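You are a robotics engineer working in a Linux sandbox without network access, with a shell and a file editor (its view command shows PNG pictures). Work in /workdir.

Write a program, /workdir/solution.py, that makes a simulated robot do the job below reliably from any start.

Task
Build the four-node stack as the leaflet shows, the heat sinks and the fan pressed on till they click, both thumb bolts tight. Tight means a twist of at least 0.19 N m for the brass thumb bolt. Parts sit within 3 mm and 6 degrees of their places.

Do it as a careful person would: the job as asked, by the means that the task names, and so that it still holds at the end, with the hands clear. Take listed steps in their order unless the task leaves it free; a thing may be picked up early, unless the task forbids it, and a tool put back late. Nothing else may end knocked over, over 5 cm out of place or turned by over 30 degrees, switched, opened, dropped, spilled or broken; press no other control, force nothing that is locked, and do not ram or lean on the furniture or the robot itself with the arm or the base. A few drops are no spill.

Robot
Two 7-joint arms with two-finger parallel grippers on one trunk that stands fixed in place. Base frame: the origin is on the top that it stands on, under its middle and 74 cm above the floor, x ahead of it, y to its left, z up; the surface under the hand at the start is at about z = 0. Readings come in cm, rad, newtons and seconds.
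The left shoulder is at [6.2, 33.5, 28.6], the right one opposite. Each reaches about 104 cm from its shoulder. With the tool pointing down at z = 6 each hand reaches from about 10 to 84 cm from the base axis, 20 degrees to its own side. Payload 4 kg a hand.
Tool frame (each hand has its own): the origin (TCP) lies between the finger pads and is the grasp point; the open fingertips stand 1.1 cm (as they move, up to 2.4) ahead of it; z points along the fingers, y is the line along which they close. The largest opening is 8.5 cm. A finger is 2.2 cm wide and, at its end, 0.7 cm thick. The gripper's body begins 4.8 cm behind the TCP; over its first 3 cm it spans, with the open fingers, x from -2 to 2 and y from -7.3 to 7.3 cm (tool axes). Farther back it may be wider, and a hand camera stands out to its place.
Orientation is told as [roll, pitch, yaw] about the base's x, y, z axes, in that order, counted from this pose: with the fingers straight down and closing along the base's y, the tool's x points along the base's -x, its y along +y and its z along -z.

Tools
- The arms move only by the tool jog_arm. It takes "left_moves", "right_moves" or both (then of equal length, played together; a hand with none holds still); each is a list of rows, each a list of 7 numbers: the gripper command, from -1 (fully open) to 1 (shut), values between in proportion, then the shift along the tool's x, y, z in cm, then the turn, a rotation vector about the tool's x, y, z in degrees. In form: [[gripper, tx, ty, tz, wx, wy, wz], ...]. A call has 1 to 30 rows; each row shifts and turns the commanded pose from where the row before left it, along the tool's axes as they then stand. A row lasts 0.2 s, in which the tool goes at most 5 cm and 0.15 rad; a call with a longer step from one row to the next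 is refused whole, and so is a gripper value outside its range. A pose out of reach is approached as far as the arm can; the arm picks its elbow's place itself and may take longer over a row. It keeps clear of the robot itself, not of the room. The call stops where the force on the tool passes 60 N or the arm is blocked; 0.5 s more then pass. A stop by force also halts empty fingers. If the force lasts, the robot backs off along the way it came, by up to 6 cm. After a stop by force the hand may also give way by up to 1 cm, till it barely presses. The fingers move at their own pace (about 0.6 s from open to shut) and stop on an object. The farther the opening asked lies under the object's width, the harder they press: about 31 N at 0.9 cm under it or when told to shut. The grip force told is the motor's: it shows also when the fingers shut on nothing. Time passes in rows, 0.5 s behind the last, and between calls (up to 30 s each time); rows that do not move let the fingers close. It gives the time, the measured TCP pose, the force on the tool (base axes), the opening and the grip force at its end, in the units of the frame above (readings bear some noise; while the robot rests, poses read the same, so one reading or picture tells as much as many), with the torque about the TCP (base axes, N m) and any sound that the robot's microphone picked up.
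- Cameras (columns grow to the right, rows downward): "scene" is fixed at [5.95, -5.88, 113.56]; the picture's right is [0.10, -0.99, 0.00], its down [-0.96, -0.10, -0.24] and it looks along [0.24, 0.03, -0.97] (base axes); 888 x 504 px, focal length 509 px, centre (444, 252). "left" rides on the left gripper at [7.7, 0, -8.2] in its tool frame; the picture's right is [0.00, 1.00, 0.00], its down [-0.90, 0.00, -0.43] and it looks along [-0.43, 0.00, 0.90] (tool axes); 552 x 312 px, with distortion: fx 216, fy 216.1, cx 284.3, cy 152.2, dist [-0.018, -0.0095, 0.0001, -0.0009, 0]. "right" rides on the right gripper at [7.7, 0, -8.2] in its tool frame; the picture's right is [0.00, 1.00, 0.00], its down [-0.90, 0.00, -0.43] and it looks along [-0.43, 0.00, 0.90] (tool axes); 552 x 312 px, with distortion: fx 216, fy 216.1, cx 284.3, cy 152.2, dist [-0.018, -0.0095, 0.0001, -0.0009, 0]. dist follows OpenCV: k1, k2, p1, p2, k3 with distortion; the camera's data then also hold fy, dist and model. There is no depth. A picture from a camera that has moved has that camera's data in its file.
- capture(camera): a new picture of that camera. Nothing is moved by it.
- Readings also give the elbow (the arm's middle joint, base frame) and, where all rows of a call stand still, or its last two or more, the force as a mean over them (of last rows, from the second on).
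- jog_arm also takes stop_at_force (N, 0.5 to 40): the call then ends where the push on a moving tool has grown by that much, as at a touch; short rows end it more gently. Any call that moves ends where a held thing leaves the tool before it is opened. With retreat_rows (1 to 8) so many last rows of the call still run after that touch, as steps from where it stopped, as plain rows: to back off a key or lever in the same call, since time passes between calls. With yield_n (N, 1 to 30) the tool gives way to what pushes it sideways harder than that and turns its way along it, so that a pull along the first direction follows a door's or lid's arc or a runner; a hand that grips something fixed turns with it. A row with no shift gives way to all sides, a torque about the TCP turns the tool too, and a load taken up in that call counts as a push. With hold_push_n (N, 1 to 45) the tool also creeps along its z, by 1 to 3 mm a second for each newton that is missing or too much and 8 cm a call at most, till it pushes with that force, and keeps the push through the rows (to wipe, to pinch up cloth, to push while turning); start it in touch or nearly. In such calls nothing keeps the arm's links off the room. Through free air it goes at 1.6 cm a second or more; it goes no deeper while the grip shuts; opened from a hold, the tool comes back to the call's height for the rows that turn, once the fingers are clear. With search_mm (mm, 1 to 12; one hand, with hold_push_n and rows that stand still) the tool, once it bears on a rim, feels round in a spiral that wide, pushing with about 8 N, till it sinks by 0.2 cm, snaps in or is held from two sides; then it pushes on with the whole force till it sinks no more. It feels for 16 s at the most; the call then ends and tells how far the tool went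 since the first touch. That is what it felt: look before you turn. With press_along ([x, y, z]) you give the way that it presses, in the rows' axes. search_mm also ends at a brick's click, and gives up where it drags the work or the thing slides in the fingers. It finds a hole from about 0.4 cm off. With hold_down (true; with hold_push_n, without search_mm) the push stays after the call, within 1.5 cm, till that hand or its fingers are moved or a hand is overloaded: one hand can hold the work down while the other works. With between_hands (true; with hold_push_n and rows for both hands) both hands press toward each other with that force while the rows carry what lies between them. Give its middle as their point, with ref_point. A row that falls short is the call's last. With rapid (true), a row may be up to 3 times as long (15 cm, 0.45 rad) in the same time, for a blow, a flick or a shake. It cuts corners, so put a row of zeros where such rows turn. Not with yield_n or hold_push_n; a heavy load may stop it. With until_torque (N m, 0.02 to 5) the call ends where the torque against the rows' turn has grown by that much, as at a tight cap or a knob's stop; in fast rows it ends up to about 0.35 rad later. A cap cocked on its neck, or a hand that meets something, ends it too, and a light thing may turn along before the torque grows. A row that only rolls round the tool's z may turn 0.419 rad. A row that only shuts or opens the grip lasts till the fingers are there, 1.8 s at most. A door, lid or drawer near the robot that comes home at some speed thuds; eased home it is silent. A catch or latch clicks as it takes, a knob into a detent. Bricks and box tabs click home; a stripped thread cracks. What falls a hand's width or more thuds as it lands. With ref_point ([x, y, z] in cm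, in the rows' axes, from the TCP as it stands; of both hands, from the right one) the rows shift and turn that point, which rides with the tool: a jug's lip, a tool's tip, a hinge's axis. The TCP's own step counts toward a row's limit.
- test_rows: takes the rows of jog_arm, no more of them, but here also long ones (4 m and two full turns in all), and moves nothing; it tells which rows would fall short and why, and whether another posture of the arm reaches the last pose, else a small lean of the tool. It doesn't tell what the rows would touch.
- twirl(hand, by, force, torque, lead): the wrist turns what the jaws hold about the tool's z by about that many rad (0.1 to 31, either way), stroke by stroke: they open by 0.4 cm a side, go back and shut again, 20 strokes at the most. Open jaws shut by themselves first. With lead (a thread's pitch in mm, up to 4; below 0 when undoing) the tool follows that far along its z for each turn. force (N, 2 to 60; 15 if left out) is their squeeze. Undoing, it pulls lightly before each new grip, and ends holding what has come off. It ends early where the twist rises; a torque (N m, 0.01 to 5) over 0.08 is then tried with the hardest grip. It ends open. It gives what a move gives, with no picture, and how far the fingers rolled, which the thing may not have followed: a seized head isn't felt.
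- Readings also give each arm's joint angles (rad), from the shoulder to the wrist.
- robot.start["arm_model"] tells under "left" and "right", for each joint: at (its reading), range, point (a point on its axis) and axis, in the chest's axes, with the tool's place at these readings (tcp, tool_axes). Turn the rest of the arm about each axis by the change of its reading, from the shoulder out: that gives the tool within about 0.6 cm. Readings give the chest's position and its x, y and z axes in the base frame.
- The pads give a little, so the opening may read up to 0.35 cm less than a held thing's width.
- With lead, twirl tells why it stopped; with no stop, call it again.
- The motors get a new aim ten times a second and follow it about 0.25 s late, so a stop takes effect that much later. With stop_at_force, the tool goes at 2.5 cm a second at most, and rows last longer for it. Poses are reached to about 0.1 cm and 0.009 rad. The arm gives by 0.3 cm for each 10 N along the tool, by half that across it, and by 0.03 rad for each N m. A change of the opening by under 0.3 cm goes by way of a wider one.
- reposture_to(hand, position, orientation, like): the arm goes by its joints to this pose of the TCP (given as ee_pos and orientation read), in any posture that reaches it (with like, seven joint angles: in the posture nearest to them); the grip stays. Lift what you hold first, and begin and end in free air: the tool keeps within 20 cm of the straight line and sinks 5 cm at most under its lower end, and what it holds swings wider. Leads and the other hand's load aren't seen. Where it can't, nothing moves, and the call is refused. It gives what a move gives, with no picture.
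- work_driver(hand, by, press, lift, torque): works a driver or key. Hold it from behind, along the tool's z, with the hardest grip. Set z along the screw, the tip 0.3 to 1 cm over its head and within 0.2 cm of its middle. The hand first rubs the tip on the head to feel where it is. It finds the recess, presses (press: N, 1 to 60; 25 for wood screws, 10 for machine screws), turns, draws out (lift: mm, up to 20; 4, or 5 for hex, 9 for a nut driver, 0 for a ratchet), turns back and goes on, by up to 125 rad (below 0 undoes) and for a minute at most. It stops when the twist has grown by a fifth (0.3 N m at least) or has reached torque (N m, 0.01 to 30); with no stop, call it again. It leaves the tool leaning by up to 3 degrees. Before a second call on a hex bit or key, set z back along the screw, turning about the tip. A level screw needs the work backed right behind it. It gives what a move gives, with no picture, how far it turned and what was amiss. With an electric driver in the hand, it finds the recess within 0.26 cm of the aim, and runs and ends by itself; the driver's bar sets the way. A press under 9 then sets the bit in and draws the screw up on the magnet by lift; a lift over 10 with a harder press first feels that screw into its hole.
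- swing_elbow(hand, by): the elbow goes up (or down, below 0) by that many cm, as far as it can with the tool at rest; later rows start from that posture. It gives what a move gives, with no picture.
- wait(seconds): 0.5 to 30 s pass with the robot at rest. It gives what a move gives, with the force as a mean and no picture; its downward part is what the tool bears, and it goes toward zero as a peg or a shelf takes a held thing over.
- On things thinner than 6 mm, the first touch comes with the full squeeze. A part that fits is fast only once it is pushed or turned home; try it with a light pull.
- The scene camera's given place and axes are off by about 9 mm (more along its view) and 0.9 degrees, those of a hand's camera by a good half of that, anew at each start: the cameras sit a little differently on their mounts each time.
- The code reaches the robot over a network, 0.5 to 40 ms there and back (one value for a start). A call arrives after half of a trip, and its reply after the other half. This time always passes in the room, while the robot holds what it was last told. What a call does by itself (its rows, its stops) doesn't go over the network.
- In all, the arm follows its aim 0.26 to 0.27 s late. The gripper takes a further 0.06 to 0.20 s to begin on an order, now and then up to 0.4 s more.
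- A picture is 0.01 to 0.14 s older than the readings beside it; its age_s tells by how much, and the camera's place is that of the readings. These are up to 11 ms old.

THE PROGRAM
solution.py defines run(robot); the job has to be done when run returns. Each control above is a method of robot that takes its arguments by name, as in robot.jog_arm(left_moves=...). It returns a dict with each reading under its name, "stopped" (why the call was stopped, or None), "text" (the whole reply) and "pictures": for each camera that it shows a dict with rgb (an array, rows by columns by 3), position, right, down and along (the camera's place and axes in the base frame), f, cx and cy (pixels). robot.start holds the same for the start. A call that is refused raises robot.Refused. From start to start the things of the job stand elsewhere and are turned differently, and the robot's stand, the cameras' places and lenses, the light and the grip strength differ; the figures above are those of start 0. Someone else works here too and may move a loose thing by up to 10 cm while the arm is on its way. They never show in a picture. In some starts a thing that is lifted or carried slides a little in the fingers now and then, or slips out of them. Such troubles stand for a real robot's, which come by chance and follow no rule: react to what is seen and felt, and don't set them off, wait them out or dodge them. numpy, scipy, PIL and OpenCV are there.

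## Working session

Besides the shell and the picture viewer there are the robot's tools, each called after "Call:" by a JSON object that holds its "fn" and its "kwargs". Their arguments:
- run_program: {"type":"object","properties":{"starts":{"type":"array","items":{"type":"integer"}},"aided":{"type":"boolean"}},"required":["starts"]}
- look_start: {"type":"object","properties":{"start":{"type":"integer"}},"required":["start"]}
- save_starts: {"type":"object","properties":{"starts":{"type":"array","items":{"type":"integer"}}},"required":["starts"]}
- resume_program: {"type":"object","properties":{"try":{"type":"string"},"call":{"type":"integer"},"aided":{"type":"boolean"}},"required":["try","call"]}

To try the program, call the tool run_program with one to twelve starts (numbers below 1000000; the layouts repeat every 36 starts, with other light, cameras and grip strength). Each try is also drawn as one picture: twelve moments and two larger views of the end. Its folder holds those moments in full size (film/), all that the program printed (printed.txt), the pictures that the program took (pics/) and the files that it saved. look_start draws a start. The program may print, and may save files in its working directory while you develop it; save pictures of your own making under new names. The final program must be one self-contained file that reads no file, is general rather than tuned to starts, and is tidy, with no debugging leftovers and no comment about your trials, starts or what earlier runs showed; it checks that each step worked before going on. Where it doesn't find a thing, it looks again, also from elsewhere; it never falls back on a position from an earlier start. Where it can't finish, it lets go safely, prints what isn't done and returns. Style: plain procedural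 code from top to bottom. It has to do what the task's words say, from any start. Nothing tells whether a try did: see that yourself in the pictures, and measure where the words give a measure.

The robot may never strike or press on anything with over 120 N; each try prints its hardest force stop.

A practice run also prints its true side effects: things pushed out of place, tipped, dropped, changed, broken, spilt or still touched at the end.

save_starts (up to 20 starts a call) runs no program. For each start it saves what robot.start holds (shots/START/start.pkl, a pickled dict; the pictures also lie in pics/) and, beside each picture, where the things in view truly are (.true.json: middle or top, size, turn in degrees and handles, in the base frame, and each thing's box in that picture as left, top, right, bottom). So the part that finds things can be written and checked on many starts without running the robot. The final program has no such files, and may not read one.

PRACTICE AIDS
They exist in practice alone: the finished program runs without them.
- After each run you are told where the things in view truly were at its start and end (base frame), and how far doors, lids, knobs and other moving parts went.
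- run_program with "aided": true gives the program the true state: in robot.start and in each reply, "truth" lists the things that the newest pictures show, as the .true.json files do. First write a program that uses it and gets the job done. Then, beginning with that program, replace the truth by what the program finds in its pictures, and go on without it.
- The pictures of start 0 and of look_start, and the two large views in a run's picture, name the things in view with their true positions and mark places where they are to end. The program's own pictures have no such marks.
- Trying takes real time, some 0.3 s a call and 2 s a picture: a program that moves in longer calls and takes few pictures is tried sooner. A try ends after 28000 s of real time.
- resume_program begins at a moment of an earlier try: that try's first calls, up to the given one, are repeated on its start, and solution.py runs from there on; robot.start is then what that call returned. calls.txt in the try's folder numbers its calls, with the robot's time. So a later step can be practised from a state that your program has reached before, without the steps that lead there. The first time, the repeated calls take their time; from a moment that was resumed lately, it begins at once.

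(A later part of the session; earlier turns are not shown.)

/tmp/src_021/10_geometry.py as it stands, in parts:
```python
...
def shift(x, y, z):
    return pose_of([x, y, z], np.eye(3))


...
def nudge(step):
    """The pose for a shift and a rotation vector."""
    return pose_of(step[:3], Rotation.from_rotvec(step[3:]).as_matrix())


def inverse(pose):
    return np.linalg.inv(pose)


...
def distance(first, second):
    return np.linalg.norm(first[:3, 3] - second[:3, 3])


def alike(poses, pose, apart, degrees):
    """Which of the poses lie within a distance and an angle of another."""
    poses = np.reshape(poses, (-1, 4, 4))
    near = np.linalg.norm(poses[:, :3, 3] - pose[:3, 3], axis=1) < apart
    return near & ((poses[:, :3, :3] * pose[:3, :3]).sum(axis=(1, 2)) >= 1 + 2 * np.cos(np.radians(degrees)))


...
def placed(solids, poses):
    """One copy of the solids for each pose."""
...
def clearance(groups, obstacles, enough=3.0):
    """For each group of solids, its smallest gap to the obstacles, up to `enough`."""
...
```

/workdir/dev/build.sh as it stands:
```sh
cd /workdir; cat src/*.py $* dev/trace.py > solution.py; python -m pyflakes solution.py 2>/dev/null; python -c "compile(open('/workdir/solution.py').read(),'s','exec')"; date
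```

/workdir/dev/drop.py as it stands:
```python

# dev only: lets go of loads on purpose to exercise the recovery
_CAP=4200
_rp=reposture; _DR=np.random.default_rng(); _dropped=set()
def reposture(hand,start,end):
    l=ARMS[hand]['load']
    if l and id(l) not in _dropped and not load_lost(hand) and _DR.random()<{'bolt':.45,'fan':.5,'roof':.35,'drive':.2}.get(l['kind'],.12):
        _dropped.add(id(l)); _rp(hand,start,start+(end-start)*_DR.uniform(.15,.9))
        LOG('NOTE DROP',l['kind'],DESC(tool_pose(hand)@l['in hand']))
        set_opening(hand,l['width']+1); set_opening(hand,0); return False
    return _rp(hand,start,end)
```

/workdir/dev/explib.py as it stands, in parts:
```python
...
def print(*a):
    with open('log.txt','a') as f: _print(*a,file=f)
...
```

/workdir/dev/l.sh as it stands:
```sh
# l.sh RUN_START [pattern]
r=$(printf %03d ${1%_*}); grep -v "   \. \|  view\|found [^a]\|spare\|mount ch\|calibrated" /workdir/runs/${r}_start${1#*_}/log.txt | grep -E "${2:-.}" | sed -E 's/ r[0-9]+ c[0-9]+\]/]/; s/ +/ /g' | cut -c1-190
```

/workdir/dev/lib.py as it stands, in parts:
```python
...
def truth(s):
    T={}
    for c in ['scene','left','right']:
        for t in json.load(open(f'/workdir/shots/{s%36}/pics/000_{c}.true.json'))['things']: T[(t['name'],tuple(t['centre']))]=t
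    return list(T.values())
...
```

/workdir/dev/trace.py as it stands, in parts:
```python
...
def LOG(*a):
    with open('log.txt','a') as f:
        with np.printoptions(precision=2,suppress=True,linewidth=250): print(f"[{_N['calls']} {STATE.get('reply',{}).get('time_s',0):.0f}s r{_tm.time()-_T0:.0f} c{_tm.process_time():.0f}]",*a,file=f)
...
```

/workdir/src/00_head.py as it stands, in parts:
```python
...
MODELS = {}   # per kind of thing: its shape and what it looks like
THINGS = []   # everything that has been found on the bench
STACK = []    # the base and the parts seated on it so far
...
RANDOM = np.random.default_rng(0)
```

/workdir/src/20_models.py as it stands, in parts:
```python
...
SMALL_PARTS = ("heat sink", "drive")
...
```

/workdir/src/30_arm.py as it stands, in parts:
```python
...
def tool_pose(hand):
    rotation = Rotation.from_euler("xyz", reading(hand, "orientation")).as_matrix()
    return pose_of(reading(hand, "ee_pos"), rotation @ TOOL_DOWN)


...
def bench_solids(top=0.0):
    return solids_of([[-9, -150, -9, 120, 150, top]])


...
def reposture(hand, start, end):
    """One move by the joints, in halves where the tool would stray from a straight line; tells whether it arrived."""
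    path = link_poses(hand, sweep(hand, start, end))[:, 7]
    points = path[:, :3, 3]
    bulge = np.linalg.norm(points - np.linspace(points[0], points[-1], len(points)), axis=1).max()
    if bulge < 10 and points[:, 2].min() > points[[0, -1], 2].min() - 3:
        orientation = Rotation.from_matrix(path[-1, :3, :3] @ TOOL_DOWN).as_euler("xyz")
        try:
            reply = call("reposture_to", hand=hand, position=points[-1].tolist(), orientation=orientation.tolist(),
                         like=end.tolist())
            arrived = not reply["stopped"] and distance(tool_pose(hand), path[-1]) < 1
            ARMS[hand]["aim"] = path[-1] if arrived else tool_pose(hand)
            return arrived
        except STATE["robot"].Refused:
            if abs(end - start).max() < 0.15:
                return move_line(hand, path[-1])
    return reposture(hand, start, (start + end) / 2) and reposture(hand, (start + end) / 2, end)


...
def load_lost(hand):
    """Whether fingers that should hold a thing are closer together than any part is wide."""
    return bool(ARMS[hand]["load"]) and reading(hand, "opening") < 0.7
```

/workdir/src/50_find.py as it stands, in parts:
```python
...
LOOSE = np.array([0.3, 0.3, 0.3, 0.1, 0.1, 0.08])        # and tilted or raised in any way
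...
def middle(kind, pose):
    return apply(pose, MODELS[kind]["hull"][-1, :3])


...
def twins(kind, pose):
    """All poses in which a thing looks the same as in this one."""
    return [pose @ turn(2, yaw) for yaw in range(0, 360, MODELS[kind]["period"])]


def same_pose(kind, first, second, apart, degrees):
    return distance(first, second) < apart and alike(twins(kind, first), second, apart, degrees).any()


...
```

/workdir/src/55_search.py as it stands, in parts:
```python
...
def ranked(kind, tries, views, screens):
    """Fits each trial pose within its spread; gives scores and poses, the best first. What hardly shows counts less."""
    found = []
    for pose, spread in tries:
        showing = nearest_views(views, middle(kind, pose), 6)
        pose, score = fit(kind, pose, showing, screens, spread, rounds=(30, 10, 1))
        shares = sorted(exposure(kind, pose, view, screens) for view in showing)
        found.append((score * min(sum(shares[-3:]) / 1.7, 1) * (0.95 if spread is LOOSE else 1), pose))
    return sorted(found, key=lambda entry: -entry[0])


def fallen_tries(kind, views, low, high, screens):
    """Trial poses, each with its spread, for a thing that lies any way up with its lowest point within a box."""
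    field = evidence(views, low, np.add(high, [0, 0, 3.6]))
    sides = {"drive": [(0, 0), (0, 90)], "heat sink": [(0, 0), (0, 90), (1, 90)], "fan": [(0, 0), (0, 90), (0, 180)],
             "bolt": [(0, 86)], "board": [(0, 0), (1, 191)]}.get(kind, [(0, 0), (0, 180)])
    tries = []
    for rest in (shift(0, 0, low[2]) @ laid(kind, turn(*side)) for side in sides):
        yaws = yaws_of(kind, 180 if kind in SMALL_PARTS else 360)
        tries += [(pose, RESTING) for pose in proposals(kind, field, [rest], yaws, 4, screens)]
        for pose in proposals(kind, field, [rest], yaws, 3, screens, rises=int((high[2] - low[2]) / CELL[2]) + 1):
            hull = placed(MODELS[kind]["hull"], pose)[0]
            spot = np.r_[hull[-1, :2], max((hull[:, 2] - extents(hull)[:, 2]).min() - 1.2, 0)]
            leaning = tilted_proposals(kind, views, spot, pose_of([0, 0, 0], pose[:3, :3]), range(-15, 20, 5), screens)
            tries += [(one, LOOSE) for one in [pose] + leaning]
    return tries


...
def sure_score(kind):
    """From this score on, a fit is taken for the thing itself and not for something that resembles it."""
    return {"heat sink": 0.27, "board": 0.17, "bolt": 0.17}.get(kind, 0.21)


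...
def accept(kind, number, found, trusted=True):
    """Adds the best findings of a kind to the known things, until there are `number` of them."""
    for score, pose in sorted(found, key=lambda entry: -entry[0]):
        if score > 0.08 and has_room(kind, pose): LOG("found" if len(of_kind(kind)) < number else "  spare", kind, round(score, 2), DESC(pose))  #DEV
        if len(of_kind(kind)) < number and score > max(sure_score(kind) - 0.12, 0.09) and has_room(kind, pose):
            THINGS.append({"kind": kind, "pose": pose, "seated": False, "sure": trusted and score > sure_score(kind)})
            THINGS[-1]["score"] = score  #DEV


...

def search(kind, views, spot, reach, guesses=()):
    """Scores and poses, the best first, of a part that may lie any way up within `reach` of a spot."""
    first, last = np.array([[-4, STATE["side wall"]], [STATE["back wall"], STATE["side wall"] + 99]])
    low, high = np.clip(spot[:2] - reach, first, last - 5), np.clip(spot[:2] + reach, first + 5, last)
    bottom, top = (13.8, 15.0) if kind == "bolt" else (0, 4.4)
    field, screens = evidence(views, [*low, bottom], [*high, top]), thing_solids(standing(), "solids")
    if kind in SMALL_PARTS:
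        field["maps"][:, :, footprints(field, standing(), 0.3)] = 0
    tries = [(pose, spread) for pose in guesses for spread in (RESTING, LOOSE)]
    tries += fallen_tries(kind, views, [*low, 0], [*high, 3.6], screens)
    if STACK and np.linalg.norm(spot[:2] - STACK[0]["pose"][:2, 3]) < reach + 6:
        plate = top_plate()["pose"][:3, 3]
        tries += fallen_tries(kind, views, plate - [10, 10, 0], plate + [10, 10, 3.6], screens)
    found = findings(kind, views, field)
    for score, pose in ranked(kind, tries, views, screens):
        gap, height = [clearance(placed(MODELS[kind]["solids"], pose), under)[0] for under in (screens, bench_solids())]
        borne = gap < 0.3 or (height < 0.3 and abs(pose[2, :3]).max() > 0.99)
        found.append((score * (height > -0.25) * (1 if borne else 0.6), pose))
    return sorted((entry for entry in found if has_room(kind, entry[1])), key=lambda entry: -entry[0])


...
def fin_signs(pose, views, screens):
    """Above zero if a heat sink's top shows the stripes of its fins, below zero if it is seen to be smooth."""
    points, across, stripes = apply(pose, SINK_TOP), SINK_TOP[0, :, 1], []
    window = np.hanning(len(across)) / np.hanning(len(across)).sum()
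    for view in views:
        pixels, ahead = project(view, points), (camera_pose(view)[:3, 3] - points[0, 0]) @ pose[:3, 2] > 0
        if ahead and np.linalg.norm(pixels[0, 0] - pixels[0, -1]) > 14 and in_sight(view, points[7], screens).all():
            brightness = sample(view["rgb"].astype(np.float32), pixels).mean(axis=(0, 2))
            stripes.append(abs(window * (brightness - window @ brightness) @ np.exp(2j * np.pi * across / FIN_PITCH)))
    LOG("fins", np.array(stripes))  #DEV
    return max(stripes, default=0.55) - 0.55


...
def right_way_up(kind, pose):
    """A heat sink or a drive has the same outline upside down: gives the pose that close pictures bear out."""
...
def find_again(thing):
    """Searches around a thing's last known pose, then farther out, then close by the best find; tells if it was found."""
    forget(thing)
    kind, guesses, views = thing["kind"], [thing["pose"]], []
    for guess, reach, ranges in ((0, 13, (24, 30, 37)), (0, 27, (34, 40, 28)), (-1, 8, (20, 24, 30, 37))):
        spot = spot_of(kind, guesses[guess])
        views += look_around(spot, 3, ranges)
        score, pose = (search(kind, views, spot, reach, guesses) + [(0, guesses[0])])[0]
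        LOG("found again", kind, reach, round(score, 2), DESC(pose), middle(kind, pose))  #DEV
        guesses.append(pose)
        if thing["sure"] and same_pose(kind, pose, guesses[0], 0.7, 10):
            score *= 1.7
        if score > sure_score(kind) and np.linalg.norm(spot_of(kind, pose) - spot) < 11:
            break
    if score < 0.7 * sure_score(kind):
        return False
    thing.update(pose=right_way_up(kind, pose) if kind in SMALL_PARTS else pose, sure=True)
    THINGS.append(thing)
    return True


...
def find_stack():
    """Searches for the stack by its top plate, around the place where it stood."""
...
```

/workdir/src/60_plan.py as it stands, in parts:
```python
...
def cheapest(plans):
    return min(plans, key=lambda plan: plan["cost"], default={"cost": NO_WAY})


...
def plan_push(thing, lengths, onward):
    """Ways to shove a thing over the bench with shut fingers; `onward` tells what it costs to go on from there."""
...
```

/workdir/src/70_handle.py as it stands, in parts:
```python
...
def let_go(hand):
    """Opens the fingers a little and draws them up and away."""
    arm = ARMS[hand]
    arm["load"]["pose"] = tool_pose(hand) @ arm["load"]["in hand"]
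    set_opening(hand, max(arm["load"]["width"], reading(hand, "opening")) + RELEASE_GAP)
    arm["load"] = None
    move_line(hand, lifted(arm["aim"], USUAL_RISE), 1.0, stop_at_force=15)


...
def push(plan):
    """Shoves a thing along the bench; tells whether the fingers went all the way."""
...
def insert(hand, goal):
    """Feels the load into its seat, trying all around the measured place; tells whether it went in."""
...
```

```bash
cd /workdir && cat > /tmp/e.py <<'E'
import sys; sys.path.insert(0,'dev'); from sub import *
sub('55_','''        found.append((score * min(sum(shares[-3:]) / 1.7, 1) * (0.95 if spread is LOOSE else 1), pose))''',
'''        if spread is LOOSE:
            score *= 0.85 if kind in SMALL_PARTS else 0.95
        found.append((score * min(sum(shares[-3:]) / 1.7, len(shares) / 3, 1), pose))''')
sub('55_','"drive": [(0, 0), (0, 90)], "heat sink": [(0, 0), (0, 90), (1, 90)], "fan": [(0, 0), (0, 90), (0, 180)],\n             "bolt"',
 '"drive": [(0, 0), (0, 50), (0, -50), (0, 90)], "heat sink": [(0, 0), (0, 90), (1, 90)],\n             "fan": [(0, 0), (0, 90), (0, 180)], "bolt"')
sub('55_','{"heat sink": 0.27, "board"','{"fan": 0.3, "heat sink": 0.27, "board"')
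sub('55_','''def search(kind, views''','''def support_factor(kind, pose, solids):
    """1 for a pose in which a thing lies flat on the bench or is propped up by others, less for one that it can't keep."""
    own, centre = MODELS[kind]["solids"], shift(*middle(kind, pose))
    gap, height = [clearance(placed(own, pose), under)[0] for under in (solids, bench_solids())]
    falls = RANDOM.normal([0, 0, -0.4, 0, 0, 0], [0.15, 0.15, 0, 0.12, 0.12, 0.12], (60, 6))
    lower = [centre @ nudge(fall) @ inverse(centre) @ pose for fall in falls]
    held_up = clearance(placed(own, lower), np.vstack([solids, bench_solids()]), 0.1).max() < 0
    return (height > -0.25) * (1 if held_up and (gap < 0.3 or abs(pose[2, :3]).max() > 0.99) else 0.55)


def search(kind, views''')
sub('55_','''    for score, pose in ranked(kind, tries, views, screens):
        gap, height = [clearance(placed(MODELS[kind]["solids"], pose), under)[0] for under in (screens, bench_solids())]
        borne = gap < 0.3 or (height < 0.3 and abs(pose[2, :3]).max() > 0.99)
        found.append((score * (height > -0.25) * (1 if borne else 0.6), pose))
''','''    found += [(score * support_factor(kind, pose, screens), pose)
              for score, pose in ranked(kind, tries, views, screens) if score > 0.05]
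''')
sub('55_','return max(stripes, default=0.55) - 0.55','return max(stripes, default=0.35) - 0.35')
sub('55_','''    thing.update(pose=right_way_up(kind, pose) if kind in SMALL_PARTS else pose, sure=True)
''','''    thing["tumbled"] |= pose[2, 2] < 0.8
    thing.update(pose=right_way_up(kind, pose) if kind in SMALL_PARTS and thing["tumbled"] else pose, sure=True)
''')
sub('55_','''            THINGS.append({"kind": kind, "pose": pose, "seated": False, "sure": trusted and score > sure_score(kind)})''',
'''            THINGS.append({"kind": kind, "pose": pose, "seated": False, "sure": trusted and score > sure_score(kind),
                           "tumbled": not trusted or pose[2, 2] < 0.8})''')
sub('70_','''    arm["load"]["pose"] = tool_pose(hand) @ arm["load"]["in hand"]
''','''    arm["load"]["pose"] = tool_pose(hand) @ arm["load"]["in hand"]
    arm["load"]["tumbled"] |= load_lost(hand)
''')
sub('50_','''    return distance(first, second) < apart and alike(twins(kind, first), second, apart, degrees).any()''',
'''    near = np.linalg.norm(middle(kind, first) - middle(kind, second)) < apart
    return near and alike(twins(kind, first), second, np.inf, degrees).any()''')
sub('30_','''arrived = not reply["stopped"] and distance(tool_pose(hand), path[-1]) < 1''','''arrived = not (reply["stopped"] or load_lost(hand)) and distance(tool_pose(hand), path[-1]) < 1''')
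E
python /tmp/e.py; cat dev/all.sh; cat dev/stock.py; (sh dev/all.sh dev/stock.py > /tmp/stock.txt 2>&1; cat /tmp/stock.txt | cut -c1-200)
```

```text
# usage: all.sh script  -> runs it on all surveyed layouts, two at a time
export OMP_NUM_THREADS=1 OPENBLAS_NUM_THREADS=1
cat /workdir/dev/surveys.txt | xargs -n 1 -P 2 sh -c "python $* \$0 > /tmp/out_\$0.txt 2>&1"
for r in $(cat /workdir/dev/surveys.txt); do cat /tmp/out_$r.txt; done
exec(open('/workdir/dev/lib.py').read())
build_part_models();build_fixture_models()
for r in sys.argv[1:]:
    V=survey_of(r);L=[]
    LOG=lambda *a:L.append(a)
    t=time.time();take_stock(V);print(r,round(time.time()-t),STATE['side wall'],STATE['back wall'],*[(t['pose'][:2,3]-[STATE['back wall'],STATE['side wall']]).round().astype(int) for t in THINGS if t['kind'] in('leaflet','fan')],end='')
    o={}
    for l in L:
        if l[0]=='found': o.setdefault(l[1][:3],[]).append(f'{l[2]*100:.0f}')
        if l[0]=='  spare' and '(' not in o[l[1][:3]][-1]: o[l[1][:3]].append(f'({l[2]*100:.0f})')
    print('  ',' '.join(k+':'+','.join(v) for k,v in o.items()));[print('  ',c) for c in check(int(r.split('_')[1]))]
    pickle.dump((ARMS,STATE,THINGS),open(f'/workdir/dev/world_{r.split("_")[1]}.pkl','wb'))
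9_0 26 -44.25 74.75 [-20  49] [-20 105]   lea:22,10 blu:43,(8) gre:36 yel:38 red:43 roo:35 bas:47,(32) mat:38 rac:48 boa:34,27,24,23 bol:36,34 hol:52 hea:47,35,33,17,(13) dri:30,28,26,26,(9)
10_1 25 -44.5 74.75 [-21  47] [-20  89]   lea:54,26 blu:40,(8) gre:40 yel:37 red:42 roo:26 bas:49 mat:31 rac:46 boa:31,25,21,18 bol:34,32 hol:49 hea:37,34,28,25 dri:25,22,20,17,(9)
9_2 24 -89.5 69.5 [-20 105] [-21  44] [-20  76]   lea:45,43 blu:37,(8) gre:37,(8) yel:26,(8) red:39 roo:22 fan:39,(9) bas:46,(28) mat:18 rac:36 boa:29,26,23,23 bol:38,37 hol:56 hea:38,34,31 dri:29,28,
   BAD heat sink [41.0, -79.0, 0.7] yaw -146.0 tilt 0: d 15.75 dyaw 1.8 dtilt 0.0 sc 0.38
10_3 26 -44.5 74.5 [-20  43] [-20 105] [-13  72]   lea:54,16 blu:37 gre:41 yel:34,(8) red:40 roo:29,(9) fan:42 bas:44,(26) mat:29 rac:46 boa:29,27,26,24 bol:34,34 hol:49 hea:40,38,33,31 dri:22,22,20,1
10_4 26 -44.25 74.75 [-20  43] [-20  85]   lea:36,16 blu:42 gre:37 yel:42 red:40 roo:32 fan:10 bas:44,(26) mat:45 rac:49 boa:29,28,22,19 bol:30,30 hol:46 hea:33,33,29,28 dri:26,23,21,21
10_5 26 -44.5 74.75 [-21  45] [-20 106] [-13  73]   lea:55,15 blu:42,(9) gre:37 yel:40,(9) red:43 roo:28 fan:53 bas:50,(28) mat:33 rac:35 boa:34,31,29,24 bol:34,33 hol:49 hea:44,40,35,33 dri:27,25,20,
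10_6 24 -49.5 74.75 [-20  44] [-20 106] [-14  72]   lea:55,26 blu:42,(9) gre:41 yel:43 red:42 roo:23 fan:54,(8) bas:51,(29) mat:43 rac:41 boa:31,30,26,26 bol:32,28 hol:52 hea:36,36,33,31 dri:29,25,23,
10_7 24 -44.5 74.75 [-21  43] [-20 106] [-12  76]   lea:51,14 blu:37 gre:32 yel:36 red:35 roo:22 fan:37,(11) bas:45,(23) mat:32 rac:44 boa:25,24,17,13 bol:34,32 hol:48 hea:40,37,36,28 dri:29,23,21,20
10_8 27 -44.5 74.5 [-21  45] [-20 106] [-12  74]   lea:51,25 blu:41,(9) gre:41 yel:31,(9) red:43 roo:23 fan:45 bas:42,(29) mat:53 rac:39 boa:34,32,31,25 bol:40,38 hol:62 hea:43,37,33 dri:31,29,23,22,(
   BAD heat sink [16.2, -23.2, 0.7] yaw -173.0 tilt 0: d 34.27 dyaw 29.5 dtilt 0.0 sc 0.37
10_9 26 -64.5 74.75 [-22  47] [-20 106] [-7 74]   lea:51,29 blu:38,(9) gre:35,(9) yel:31,(9) red:43 roo:17 fan:43 bas:38,(26) mat:40 rac:32,(14) boa:25,21,20,20 bol:30,29 hol:40 hea:30,29,25,24 dri:27
10_10 25 -74.5 74.75 [-20  43] [-20  86]   lea:54,22 blu:43,(9) gre:36,(9) yel:38,(9) red:45 roo:32 fan:9 bas:51,(34) mat:23 rac:36 boa:25,22,22,20 bol:34,33 hol:46 hea:40,38,30,30 dri:27,24,24,20
10_11 24 -44.5 74.5 [-20  43] [-20 105] [-11  76]   lea:44,22 blu:34 gre:33 yel:29 red:34 roo:24 fan:33,(12) bas:41,(25) mat:35 rac:40 boa:28,28,24,21 bol:36,30 hol:52 hea:42,42,39,33 dri:29,29,24,23,
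10_12 26 -59.5 69.75 [-21  46] [-20 106] [-14  79]   lea:50,13 blu:40,(9) gre:40 yel:35 red:43 roo:32 fan:46 bas:48,(32) mat:34 rac:51 boa:30,26,25,25 bol:43,37 hol:48 hea:39,37,36 dri:33,23,16,13
10_13 26 -54.5 74.75 [-21  45] [-20 106] [-18  75]   lea:56,40 blu:39 gre:40 yel:36,(8) red:39 roo:31 fan:49 bas:43,(33) mat:28 rac:39 boa:25,22,22,21 bol:32,29 hol:41 hea:33,33,32,28 dri:23,21,18,18
9_19 25 -89.5 69.75 [-20  42] [-20  85] [-24  74]   lea:50,20 blu:41 gre:40 yel:32,(9) red:43 roo:24,(9) fan:45,(9) bas:47,(33) mat:32 rac:36 boa:31,26,22,19 bol:31,31 hol:55 hea:40,40,39,39 dri:29,22
19_14 29 -74.5 74.75 [-20 106] [-22  61]   lea:27,21 blu:35,(8) gre:34 yel:32,(8) red:39 roo:27 bas:38,(35) mat:37 rac:42 boa:30,24,21,20 bol:37,35 hol:47 hea:34,34,34,27 dri:30,28,27,23
19_15 25 -84.5 74.75 [-20  44] [-20 116] [-21  73]   lea:36,21 blu:41,(9) gre:38 yel:46,(9) red:44 roo:21 fan:55 bas:49,(27) mat:38 rac:55 boa:32,26,25,21 bol:32,26 hol:47 hea:42,38,38,9 dri:33,29,25,
19_16 25 -54.5 74.5 [-20  39] [-20 106] [-49  77]   lea:51,13 blu:39,(9) gre:36 yel:38 red:38 roo:23 fan:47 bas:48,(31) mat:42 rac:44 boa:29,28,25,23 bol:35,33 hol:52 hea:48,38,37,31 dri:35,28,24,20
19_17 27 -64.5 74.75 [-21  49] [-20 106] [-13  77]   lea:50,22 blu:36 gre:35 yel:27 red:39 roo:17 fan:40,(12) bas:48,(27) mat:35 rac:48 boa:31,27,24,18 bol:37,35 hol:50 hea:40,33,33,32 dri:27,25,22,21
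19_18 28 -64.5 74.75 [-20  44] [-20 106] [-17  75]   lea:39,35 blu:45,(10) gre:37,(10) yel:39,(10) red:48 roo:33 fan:57,(9) bas:53,(32) mat:29 rac:39 boa:27,20,20,19 bol:35,34 hol:50 hea:43,43,40,35 d
19_20 28 -44.5 74.75 [-20  44] [-20  86]   lea:37,15 blu:43 gre:44 yel:42 red:43 roo:27 fan:8 bas:50,(25) mat:38 rac:39 boa:29,28,25,23 bol:38,34 hol:49 hea:39,39,38,36 dri:36,31,27,23
19_21 26 -64.25 69.5 [-20  51] [-20  93]   lea:53,24 blu:41,(9) gre:36,(9) yel:35,(9) red:46 roo:30 fan:8 bas:47,(13) mat:36 rac:41 boa:33,27,25,24 bol:36,34 hol:43 hea:40,35,35,34 dri:27,26,26,24,(9)
19_22 27 -64.5 74.75 [-20  43] [-20 106] [-59  50]   lea:49,37 blu:35 gre:33 yel:31 red:38 roo:21 fan:40,(8) bas:46,(26) mat:41 rac:47 boa:28,26,25,24 bol:40,36 hol:54 hea:46,40,39,36 dri:27,25,25,25,
19_23 27 -44.5 74.75 [-19  42] [-20 106] [-10  68]   lea:35,33 blu:40,(9) gre:43 yel:33,(9) red:43 roo:33 fan:52 bas:44,(30) mat:33 rac:58 boa:29,27,26,25 bol:36,35 hol:49 hea:42,38,37,33 dri:31,25,24
19_24 27 -59.5 74.5 [-21  48] [-20 106] [-20  78]   lea:58,26 blu:44,(9) gre:40 yel:41,(9) red:44 roo:34 fan:54 bas:51,(31) mat:35 rac:53 boa:29,27,25,23 bol:39,31 hol:45 hea:43,42,41,41 dri:29,25,20,
19_25 27 -59.5 74.75 [-20  43] [-20 106] [-20  74]   lea:58,40 blu:41,(9) gre:41 yel:36,(9) red:43 roo:33 fan:54,(10) bas:50,(29) mat:41 rac:44 boa:29,29,25,24 bol:35,33 hol:51 hea:40,36 dri:26,26,17,
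   BAD heat sink [15.6, -39.9, 0.7] yaw -75.0 tilt 0: d 23.38 dyaw 23.2 dtilt 0.0 sc 0.40
20_26 28 -49.5 74.75 [-20  45] [-20 106] [-16  71]   lea:33,24 blu:35,(8) gre:35,(8) yel:32 red:39 roo:22 fan:42 bas:41,(26) mat:41 rac:40 boa:26,22,22,18 bol:29,27 hol:44 hea:36,33,30,25 dri:28,23,22
20_27 26 -59.5 74.75 [-20  42] [-20 106] [-20  75]   lea:59,40 blu:39,(9) gre:41 yel:39,(9) red:45 roo:34 fan:48,(10) bas:49,(30) mat:40 rac:30 boa:30,29,28,27 bol:37,37 hol:53 hea:46,45,39,39 dri:33,
20_28 26 -59.5 74.5 [-20  43] [-20 106] [-20  77]   lea:50,15 blu:38,(8) gre:34 yel:32,(8) red:40 roo:21 fan:46 bas:43,(28) mat:36 rac:52 boa:29,28,27,22 bol:39,37 hol:50 hea:44,42,37,35 dri:34,30,29,
20_29 28 -49.5 74.75 [-21  47] [-20 106] [-8 73]   lea:30,25 blu:39,(9) gre:39,(9) yel:29,(9) red:46 roo:29 fan:50,(9) bas:46,(30) mat:30 rac:33,(14) boa:25,23,21,21 bol:33,32 hol:50 hea:37,31,15,12 d
20_30 27 -44.5 75.0 [-20  40] [-21 106] [-21  74]   lea:35,25 blu:38,(8) gre:37 yel:39 red:40 roo:29 fan:52 bas:46,(22) mat:35 rac:53 boa:32,30,30,16 bol:36,33 hol:48 hea:42,41,38,36 dri:30,30,25,25
20_31 25 -44.25 74.75 [-21  46] [-20 105] [-9 73]   lea:57,33 blu:40,(9) gre:40,(9) yel:35,(9) red:46 roo:25,(10) fan:50,(12) bas:50,(12) mat:22 rac:29,(16) boa:31,31,30,27 bol:34,33 hol:55 hea:44,42,
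20_32 26 -44.5 74.75 [-22  42] [-20 106] [-17  70]   lea:46,25 blu:40,(9) gre:39 yel:35 red:44 roo:25 fan:45 bas:47,(25) mat:41 rac:45 boa:36,24,22,22 bol:37,37 hol:53 hea:46,45,44,43 dri:29,26,26,24
20_33 26 -84.5 74.5 [-20  42] [-20  84]   lea:52,22 blu:42,(10) gre:39 yel:35,(10) red:49 roo:32 fan:8 bas:38,(29) mat:30 rac:27,(13) boa:27,27,25,25 bol:34,27 hol:52 hea:40,39,32,28 dri:32,32,29,27
20_34 27 -64.5 74.5 [-20  43] [-20 106] [-19  73]   lea:58,39 blu:39,(9) gre:37 yel:35,(9) red:42 roo:24 fan:44,(11) bas:44,(29) mat:26 rac:37,(15) boa:28,24,23,20 bol:42,38 hol:47 hea:44,42,41,37 dri
20_35 27 -64.5 74.75 [-21  41] [-20 106] [-13  71]   lea:33,16 blu:43 gre:39,(9) yel:43 red:42 roo:28 fan:53,(9) bas:49,(33) mat:33 rac:44 boa:26,26,26,25 bol:37,33 hol:51 hea:44,38,31 dri:28,23,18,17
   BAD heat sink [19.5, -38.8, 0.7] yaw 109.0 tilt 0: d 27.90 dyaw 52.1 dtilt 0.0 sc 0.38
```

```bash
cd /workdir && for r in 21_36 21_37 21_46 22_57; do echo == $r; sh dev/l.sh $r "fan" | cut -c1-170 | head -8; done; python - <<'E'
exec(open('/workdir/dev/lib.py').read())
for s in (0,1,4,10,14,20,21,33,3,5):
    print(s,[(t['name'],t['centre']) for t in truth(s) if 'fan' in t['name'] or 'leaf' in t['name']])
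E
```

```text
== 21_36
[1165 2143s] RESULT ['fit the heat sink', 'fit the roof', 'fit the fan', 'fit the bolt', 'fit the bolt', 'tighten a bolt', 'tighten a bolt']
== 21_37
[451 844s] PLAN fan seat left 1.3 [59.38 31.71 -0.00] yaw 64.1 tilt 0.0 tool [-0.00 0.00 3.09] yaw 180.0 tilt 180.0 5.8 
[456 857s] last look fan 0.54 [-0.03 0.28 -0. -0. 0. -0.13]
== 21_46
[1185 1831s] PLAN fan seat left 0.8 [58.22 2.30 -0.00] yaw 30.3 tilt 0.0 tool [0.00 0.00 3.09] yaw 90.0 tilt 180.0 5.8 
[1190 1848s] last look fan 0.63 [ 0.27 0.03 -0. -0. 0. 0.19]
== 22_57
[694 1395s] PLAN fan seat left 1.2 [48.64 15.04 -0.00] yaw 55.2 tilt 0.0 tool [0.00 0.00 3.09] yaw -180.0 tilt 180.0 5.8 
[699 1407s] last look fan 0.57 [ 0.25 0.07 -0. 0. 0. 0.1 ]
0 []
1 []
4 []
10 []
14 []
20 []
21 []
33 []
3 []
5 []
```

```bash
cd /workdir && cat dev/l.sh; grep -H -E "fan" runs/02[12]_start*/log.txt runs/019_start{14,20,21}/log.txt runs/020_start33/log.txt | grep -E "found|NOTE|PLAN" | sed -E 's/runs\/|\/log.txt//g; s/ r[0-9]+ c[0-9]+//; s/tool.*//' | cut -c1-130
```

```text
# l.sh RUN_START [pattern]
r=$(printf %03d ${1%_*}); grep -v "   \. \|  view\|found [^a]\|spare\|mount ch\|calibrated" /workdir/runs/${r}_start${1#*_}/log.txt | grep -E "${2:-.}" | sed -E 's/ r[0-9]+ c[0-9]+\]/]/; s/ +/ /g' | cut -c1-190
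021_start36:[55 75s] found fan 0.49 [55.68 25.75 -0.00] yaw 4.0 tilt 0.0
021_start37:[55 76s] found fan 0.54 [59.40 31.72 0.00] yaw 64.0 tilt 0.0
021_start37:[451 844s] PLAN fan seat  left 1.3 [59.38 31.71 -0.00] yaw 64.1 tilt 0.0 
021_start38:[54 74s] found fan 0.52 [49.17 -13.57 -0.00] yaw 19.9 tilt 0.0
021_start38:[912 1722s] PLAN fan seat  right 1.3 [49.17 -13.55 -0.00] yaw 19.9 tilt 0.0 
021_start41:[54 76s] found fan 0.36 [61.76 28.11 -0.00] yaw 84.6 tilt 0.0
021_start46:[53 69s] found fan 0.53 [58.21 2.28 -0.00] yaw 30.2 tilt 0.0
021_start46:[1185 1831s] PLAN fan seat  left 0.8 [58.22 2.30 -0.00] yaw 30.3 tilt 0.0 
021_start48:[54 71s] found fan 0.51 [55.56 19.40 -0.00] yaw 34.7 tilt 0.0
022_start42:[54 73s] found fan 0.45 [60.70 22.24 -0.00] yaw 57.6 tilt 0.0
022_start42:[950 1941s] PLAN fan seat  left 1.1 [60.74 22.24 -0.00] yaw 57.5 tilt 0.0  
022_start44:[53 67s] found fan 0.55 [62.74 29.59 -0.00] yaw 76.6 tilt 0.0
022_start44:[532 1012s] PLAN fan seat  left 1.1 [62.74 29.59 -0.00] yaw 76.6 tilt 0.0  
022_start55:[54 74s] found fan 0.48 [45.46 -15.27 -0.00] yaw 85.5 tilt 0.0
022_start55:[723 1440s] PLAN fan seat  right 1.4 [45.47 -15.28 -0.00] yaw 85.3 tilt 0.0  
022_start55:[742 1473s] found again fan 13 0.25 [45.20 -21.88 1.90] yaw 153.4 tilt 179.4 [ 45.2  -21.89   0.9 ]
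022_start55:[751 1488s] found again fan 27 0.52 [45.21 -21.92 -0.10] yaw 63.7 tilt 0.1 [ 45.21 -21.92   0.9 ]
022_start55:[760 1514s] found again fan 8 0.55 [45.18 -21.93 -0.10] yaw 63.6 tilt 0.1 [ 45.18 -21.93   0.9 ]
022_start55:[760 1514s] PLAN fan seat  right 1.5 [45.18 -21.93 -0.10] yaw 63.6 tilt 0.1  
022_start57:[53 67s] found fan 0.46 [48.61 15.01 -0.00] yaw 55.4 tilt 0.0
022_start57:[694 1395s] PLAN fan seat  left 1.2 [48.64 15.04 -0.00] yaw 55.2 tilt 0.0  
022_start61:[54 75s] found fan 0.43 [54.72 14.60 -0.00] yaw 44.1 tilt 0.0
022_start61:[607 1222s] PLAN fan seat  left 0.9 [54.76 14.63 -0.00] yaw 44.2 tilt 0.0  
022_start70:[54 67s] found fan 0.48 [55.68 9.03 -0.00] yaw 82.7 tilt 0.0
022_start70:[564 1075s] PLAN fan seat  left 0.8 [55.71 9.04 -0.00] yaw 82.5 tilt 0.0  
```

```bash
cd /workdir && cat > dev/shove.py <<'E'

# dev only: shoves the base far, to see whether that counts as a side effect
_mr=make_room
def make_room():
    _mr()
    if np.random.default_rng().random()<.4:
        p=cheapest(plan_push(STACK[0],(7.5,),stroke_cost)); LOG('NOTE shove',p['cost'],p.get('stroke'))
        if 'tool' in p: push(p); find_stack()
E
sh dev/build.sh dev/drop.py dev/shove.py
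```

```text
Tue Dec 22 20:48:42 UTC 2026
```

Call:
{"fn": "run_program", "kwargs": {"starts": [43,51,59,62,64,66], "aided": true}}

```text
start 43: the program ran to its end; ended at 3518 s after 1574 calls; force stops 0; side effects: none; picture: runs/023_start43/film.png
truly, at the start (base frame, cm): stack base middle [23.2, -3.7, 1.0], turned -11.0 degrees; blue deck middle [40.7, 32.4, 1.7], turned -84.0 degrees; node board middle [15.4, -23.8, 2.4], turned -24.0 degrees; silver drive middle [47.2, -9.6, 1.6], turned -4.0 degrees; green deck middle [24.9, 15.6, 1.7], turned -120.0 degrees; node board middle [19.9, -39.0, 1.9], turned 60.0 degrees; silver drive middle [42.3, -29.4, 1.1], turned -7.0 degrees; yellow deck middle [20.1, 34.1, 1.7], turned -94.0 degrees; node board middle [37.8, 1.2, 1.6], turned -172.0 degrees; silver drive middle [46.7, -17.6, 1.6], turned -4.0 degrees; red deck middle [43.5, 18.1, 1.7], turned -92.0 degrees; node board middle [63.0, -38.2, 1.5], turned 118.0 degrees; silver drive middle [43.5, -38.6, 1.1], turned -83.0 degrees; white roof middle [42.9, 0.6, 0.6], turned -97.0 degrees; black heat sink middle [48.3, -39.4, 0.7], turned 165.0 degrees; black heat sink middle [32.8, -41.9, 0.7], turned 39.0 degrees
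truly, at the end (base frame, cm): stack base middle [23.2, -3.7, 1.0], turned -11.0 degrees; blue deck middle [23.2, -3.7, 3.1], turned -11.0 degrees; node board middle [22.9, -5.3, 3.0], turned -11.0 degrees; green deck middle [21.5, -0.5, 6.0], turned 20.0 degrees; node board middle [22.3, -1.9, 8.7], turned 20.0 degrees; yellow deck middle [21.6, -0.4, 8.8], turned 20.0 degrees; node board middle [23.2, -18.2, 0.9], turned 21.0 degrees; red deck middle [21.7, -0.2, 11.6], turned 20.0 degrees; node board middle [22.1, -2.2, 6.0], turned 20.0 degrees; silver drive middle [23.3, 5.1, 0.6], turned -29.0 degrees; white roof middle [41.0, 2.1, 0.5], turned -96.0 degrees; black heat sink middle [32.8, -41.9, 0.7], turned 39.0 degrees; black heat sink middle [21.7, -5.1, 3.2], turned -12.0 degrees; black heat sink middle [21.1, -2.4, 9.0], turned 20.0 degrees; brass thumb bolt middle [54.3, -27.9, 7.8], turned -89.0 degrees; brass thumb bolt middle [54.3, -33.1, 7.8], turned -89.0 degrees
Not done: fit the board, fit the drive, fit the heat sink, fit the roof, fit the fan, fit the bolt, fit the bolt, tighten a bolt, tighten a bolt

start 51: the program ran to its end; ended at 2105 s after 1048 calls; force stops 0; side effects: none; picture: runs/023_start51/film.png
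truly, at the start (base frame, cm): stack base middle [30.8, -38.4, 1.0], turned -89.0 degrees; blue deck middle [40.5, -8.2, 1.7], turned -95.0 degrees; node board middle [30.6, -54.5, 2.6], turned -122.0 degrees; silver drive middle [53.2, -81.3, 1.1], turned 51.0 degrees; green deck middle [29.0, -22.9, 1.7], turned -92.0 degrees; node board middle [15.6, -48.2, 0.8], turned -40.0 degrees; silver drive middle [47.4, -53.5, 1.6], turned 4.0 degrees; yellow deck middle [18.4, -5.8, 1.7], turned -83.0 degrees; node board middle [42.5, -39.4, 1.9], turned -89.0 degrees; silver drive middle [49.6, -71.9, 1.1], turned -106.0 degrees; red deck middle [41.7, -23.2, 1.7], turned -88.0 degrees; node board middle [30.9, -78.2, 1.2], turned 57.0 degrees; white roof middle [44.7, -39.5, 0.6], turned -92.0 degrees; black heat sink middle [36.1, -80.2, 0.7], turned -73.0 degrees; black heat sink middle [43.8, -72.4, 0.7], turned -4.0 degrees; black heat sink middle [64.3, -72.6, 0.7], turned 102.0 degrees
truly, at the end (base frame, cm): stack base middle [28.1, -38.0, 1.0], turned -89.0 degrees; blue deck middle [28.1, -38.0, 3.1], turned -89.0 degrees; node board middle [26.5, -38.0, 11.4], turned -89.0 degrees; green deck middle [28.1, -38.0, 5.9], turned -89.0 degrees; yellow deck middle [28.1, -38.0, 8.7], turned -89.0 degrees; red deck middle [28.1, -38.0, 11.5], turned -89.0 degrees; white roof middle [28.1, -38.0, 13.1], turned -89.0 degrees; roof fan middle [28.1, -38.0, 13.9], turned -179.0 degrees; brass thumb bolt middle [23.8, -43.4, 8.1], turned 111.0 degrees; brass thumb bolt middle [32.5, -32.7, 8.1], turned -134.0 degrees
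The stack is built and both bolts are tight.

start 59: the program ran to its end; ended at 2252 s after 1118 calls; force stops 0; side effects: none; picture: runs/023_start59/film.png
truly, at the start (base frame, cm): stack base middle [25.8, 1.3, 1.0], turned -66.0 degrees; blue deck middle [44.8, 31.3, 1.7], turned -67.0 degrees; node board middle [17.1, -16.2, 1.2], turned -69.0 degrees; silver drive middle [66.2, -27.9, 1.1], turned 1.0 degrees; green deck middle [19.0, 17.8, 1.7], turned 4.0 degrees; node board middle [16.1, -32.5, 1.8], turned 101.0 degrees; silver drive middle [52.9, -18.6, 1.1], turned 94.0 degrees; yellow deck middle [20.8, 34.7, 1.7], turned -81.0 degrees; node board middle [30.1, -18.6, 2.4], turned -29.0 degrees; silver drive middle [62.4, -39.6, 1.1], turned -155.0 degrees; red deck middle [45.1, 15.0, 1.7], turned -100.0 degrees; node board middle [35.6, -33.2, 2.1], turned -96.0 degrees; silver drive middle [46.1, -32.8, 1.1], turned 48.0 degrees; white roof middle [46.1, -0.1, 0.6], turned -84.0 degrees; black heat sink middle [59.9, -33.2, 0.7], turned 126.0 degrees; black heat sink middle [50.9, -39.7, 0.7], turned -1.0 degrees
truly, at the end (base frame, cm): stack base middle [25.8, 1.3, 1.0], turned -66.0 degrees; blue deck middle [25.8, 1.3, 3.1], turned -66.0 degrees; node board middle [24.2, 0.5, 3.0], turned -66.0 degrees; green deck middle [25.8, 1.3, 5.9], turned -66.0 degrees; node board middle [24.1, 0.5, 11.4], turned -66.0 degrees; yellow deck middle [25.7, 1.2, 8.7], turned -66.0 degrees; node board middle [24.3, 0.5, 5.8], turned -66.0 degrees; red deck middle [25.7, 1.2, 11.5], turned -66.0 degrees; node board middle [24.2, 0.5, 8.6], turned -66.0 degrees; white roof middle [25.7, 1.2, 13.2], turned -66.0 degrees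; black heat sink middle [23.6, 1.6, 11.6], turned 114.0 degrees; black heat sink middle [23.7, 1.6, 8.8], turned 114.0 degrees; roof fan middle [65.4, 29.6, 1.0], turned 0.0 degrees; brass thumb bolt middle [52.9, -27.6, 7.8], turned -97.0 degrees; brass thumb bolt middle [52.3, -32.8, 7.8], turned -100.0 degrees
Not done: fit the fan, fit the bolt, fit the bolt, tighten a bolt, tighten a bolt

start 62: the program ran to its end; ended at 1451 s after 699 calls; force stops 0; side effects: none; picture: runs/023_start62/film.png
truly, at the start (base frame, cm): stack base middle [22.6, -8.1, 1.0], turned 88.0 degrees; blue deck middle [44.2, 25.4, 1.7], turned -64.0 degrees; node board middle [17.6, -37.5, 0.8], turned 76.0 degrees; silver drive middle [44.7, -13.9, 1.6], turned 6.0 degrees; green deck middle [16.9, 9.4, 1.7], turned 127.0 degrees; node board middle [30.2, -26.8, 2.2], turned -6.0 degrees; silver drive middle [62.0, -30.6, 1.1], turned 171.0 degrees; yellow deck middle [26.6, 28.0, 1.7], turned -94.0 degrees; node board middle [39.1, -4.7, 1.9], turned -89.0 degrees; silver drive middle [69.6, -34.5, 1.1], turned -70.0 degrees; red deck middle [40.6, 9.3, 1.7], turned 166.0 degrees; node board middle [44.0, -39.7, 0.8], turned 105.0 degrees; silver drive middle [45.9, -25.8, 1.6], turned 6.0 degrees; white roof middle [44.1, -4.6, 0.6], turned -179.0 degrees; black heat sink middle [30.9, -43.2, 0.7], turned -81.0 degrees; black heat sink middle [62.8, -37.5, 0.7], turned -54.0 degrees
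truly, at the end (base frame, cm): stack base middle [22.6, -8.1, 1.0], turned 88.0 degrees; blue deck middle [22.6, -8.1, 3.1], turned 88.0 degrees; node board middle [24.3, -8.1, 11.4], turned 88.0 degrees; green deck middle [22.6, -8.1, 5.9], turned 88.0 degrees; silver drive middle [65.8, -23.5, 1.4], turned -100.0 degrees; yellow deck middle [22.6, -8.1, 8.7], turned 88.0 degrees; red deck middle [22.6, -8.1, 11.5], turned 88.0 degrees; white roof middle [44.2, -4.6, 0.5], turned -179.0 degrees; black heat sink middle [52.2, -46.2, 0.7], turned 2.0 degrees; roof fan middle [59.0, 21.4, 1.0], turned 149.0 degrees; brass thumb bolt middle [53.2, -36.0, 7.8], turned -56.0 degrees; brass thumb bolt middle [56.0, -40.3, 7.8], turned -56.0 degrees
Not done: fit the drive, fit the heat sink, fit the roof, fit the fan, fit the bolt, fit the bolt, tighten a bolt, tighten a bolt

start 64: the program ran to its end; ended at 1082 s after 494 calls; force stops 0; side effects: none; picture: runs/023_start64/film.png
truly, at the start (base frame, cm): stack base middle [22.5, -16.8, 1.0], turned -153.0 degrees; blue deck middle [40.4, 16.4, 1.7], turned -92.0 degrees; node board middle [40.3, -18.2, 1.9], turned 42.0 degrees; silver drive middle [45.7, -27.8, 1.6], turned 4.0 degrees; green deck middle [28.2, -0.3, 1.7], turned -175.0 degrees; node board middle [25.8, -44.6, 2.4], turned -90.0 degrees; silver drive middle [63.0, -44.8, 1.1], turned -49.0 degrees; yellow deck middle [15.6, 16.7, 1.7], turned 26.0 degrees; node board middle [16.1, -46.8, 0.8], turned 12.0 degrees; silver drive middle [49.4, -45.3, 1.1], turned 79.0 degrees; red deck middle [44.0, 0.5, 1.7], turned -24.0 degrees; node board middle [35.6, -52.1, 1.7], turned -129.0 degrees; silver drive middle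 [46.2, -53.0, 1.1], turned -148.0 degrees; white roof middle [39.9, -17.0, 0.6], turned -100.0 degrees; black heat sink middle [23.3, -55.2, 0.7], turned 120.0 degrees; black heat sink middle [28.5, -53.8, 0.7], turned 27.0 degrees
truly, at the end (base frame, cm): stack base middle [16.0, -18.7, 1.0], turned -158.0 degrees; blue deck middle [43.8, 9.6, 3.1], turned -96.0 degrees; node board middle [30.8, 12.7, 0.8], turned 74.0 degrees; silver drive middle [45.7, -27.8, 1.6], turned 4.0 degrees; green deck middle [28.2, -0.3, 1.7], turned -175.0 degrees; node board middle [48.5, -5.0, 1.8], turned -17.0 degrees; silver drive middle [63.0, -44.8, 1.1], turned -49.0 degrees; yellow deck middle [15.6, 16.7, 1.7], turned 26.0 degrees; node board middle [16.1, -46.8, 0.8], turned 12.0 degrees; silver drive middle [49.4, -45.3, 1.1], turned 79.0 degrees; red deck middle [44.9, -3.5, 1.7], turned -24.0 degrees; node board middle [44.3, 20.1, 0.8], turned -142.0 degrees; silver drive middle [46.2, -53.0, 1.1], turned -148.0 degrees; white roof middle [40.0, -17.0, 0.5], turned -101.0 degrees; black heat sink middle [23.3, -55.2, 0.7], turned 120.0 degrees; black heat sink middle [28.5, -53.8, 0.7], turned 27.0 degrees
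Not done: fit the blue deck, fit the board, fit the drive, fit the heat sink, fit the green deck, fit the board, fit the drive, fit the heat sink, fit the yellow deck, fit the board, fit the drive, fit the heat sink, fit the red deck, fit the board, fit the drive, fit the heat sink, fit the roof, fit the fan, fit the bolt, fit the bolt, tighten a bolt, tighten a bolt

start 66: the program ran to its end; ended at 2237 s after 1027 calls; force stops 0; side effects: none; picture: runs/023_start66/film.png
truly, at the start (base frame, cm): stack base middle [28.7, -1.0, 1.0], turned -90.0 degrees; blue deck middle [43.7, 32.3, 1.7], turned -86.0 degrees; node board middle [37.6, -35.6, 1.9], turned -56.0 degrees; silver drive middle [50.2, 16.7, 1.1], turned 110.0 degrees; green deck middle [19.3, 16.8, 1.7], turned -73.0 degrees; node board middle [16.0, -9.3, 0.8], turned -54.0 degrees; silver drive middle [46.2, -14.5, 1.6], turned 0.0 degrees; yellow deck middle [29.7, 32.8, 1.7], turned -90.0 degrees; node board middle [48.9, -3.4, 1.7], turned 43.0 degrees; silver drive middle [62.7, -32.1, 1.1], turned 92.0 degrees; red deck middle [40.3, 17.4, 1.7], turned -85.0 degrees; node board middle [24.9, -34.2, 2.4], turned 12.0 degrees; silver drive middle [68.3, -35.2, 1.1], turned 144.0 degrees; white roof middle [45.3, 1.6, 0.6], turned 146.0 degrees; black heat sink middle [46.1, -32.5, 0.7], turned -48.0 degrees; black heat sink middle [59.0, -40.8, 0.7], turned -176.0 degrees
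truly, at the end (base frame, cm): stack base middle [26.9, -1.1, 1.0], turned -96.0 degrees; blue deck middle [27.0, -1.1, 3.1], turned -96.0 degrees; green deck middle [27.0, -1.1, 5.9], turned -96.0 degrees; yellow deck middle [27.0, -1.1, 8.7], turned -96.0 degrees; node board middle [25.3, -0.9, 11.4], turned -96.0 degrees; red deck middle [27.0, -1.1, 11.5], turned -96.0 degrees; silver drive middle [36.7, -3.7, 1.1], turned -16.0 degrees; white roof middle [44.6, 0.2, 0.6], turned 164.0 degrees; black heat sink middle [59.0, -40.8, 0.7], turned -176.0 degrees; roof fan middle [54.2, 29.8, 1.0], turned 86.0 degrees; brass thumb bolt middle [53.5, -30.0, 7.8], turned -87.0 degrees; brass thumb bolt middle [53.6, -35.1, 7.8], turned -87.0 degrees
Not done: fit the drive, fit the heat sink, fit the roof, fit the fan, fit the bolt, fit the bolt, tighten a bolt, tighten a bolt
```

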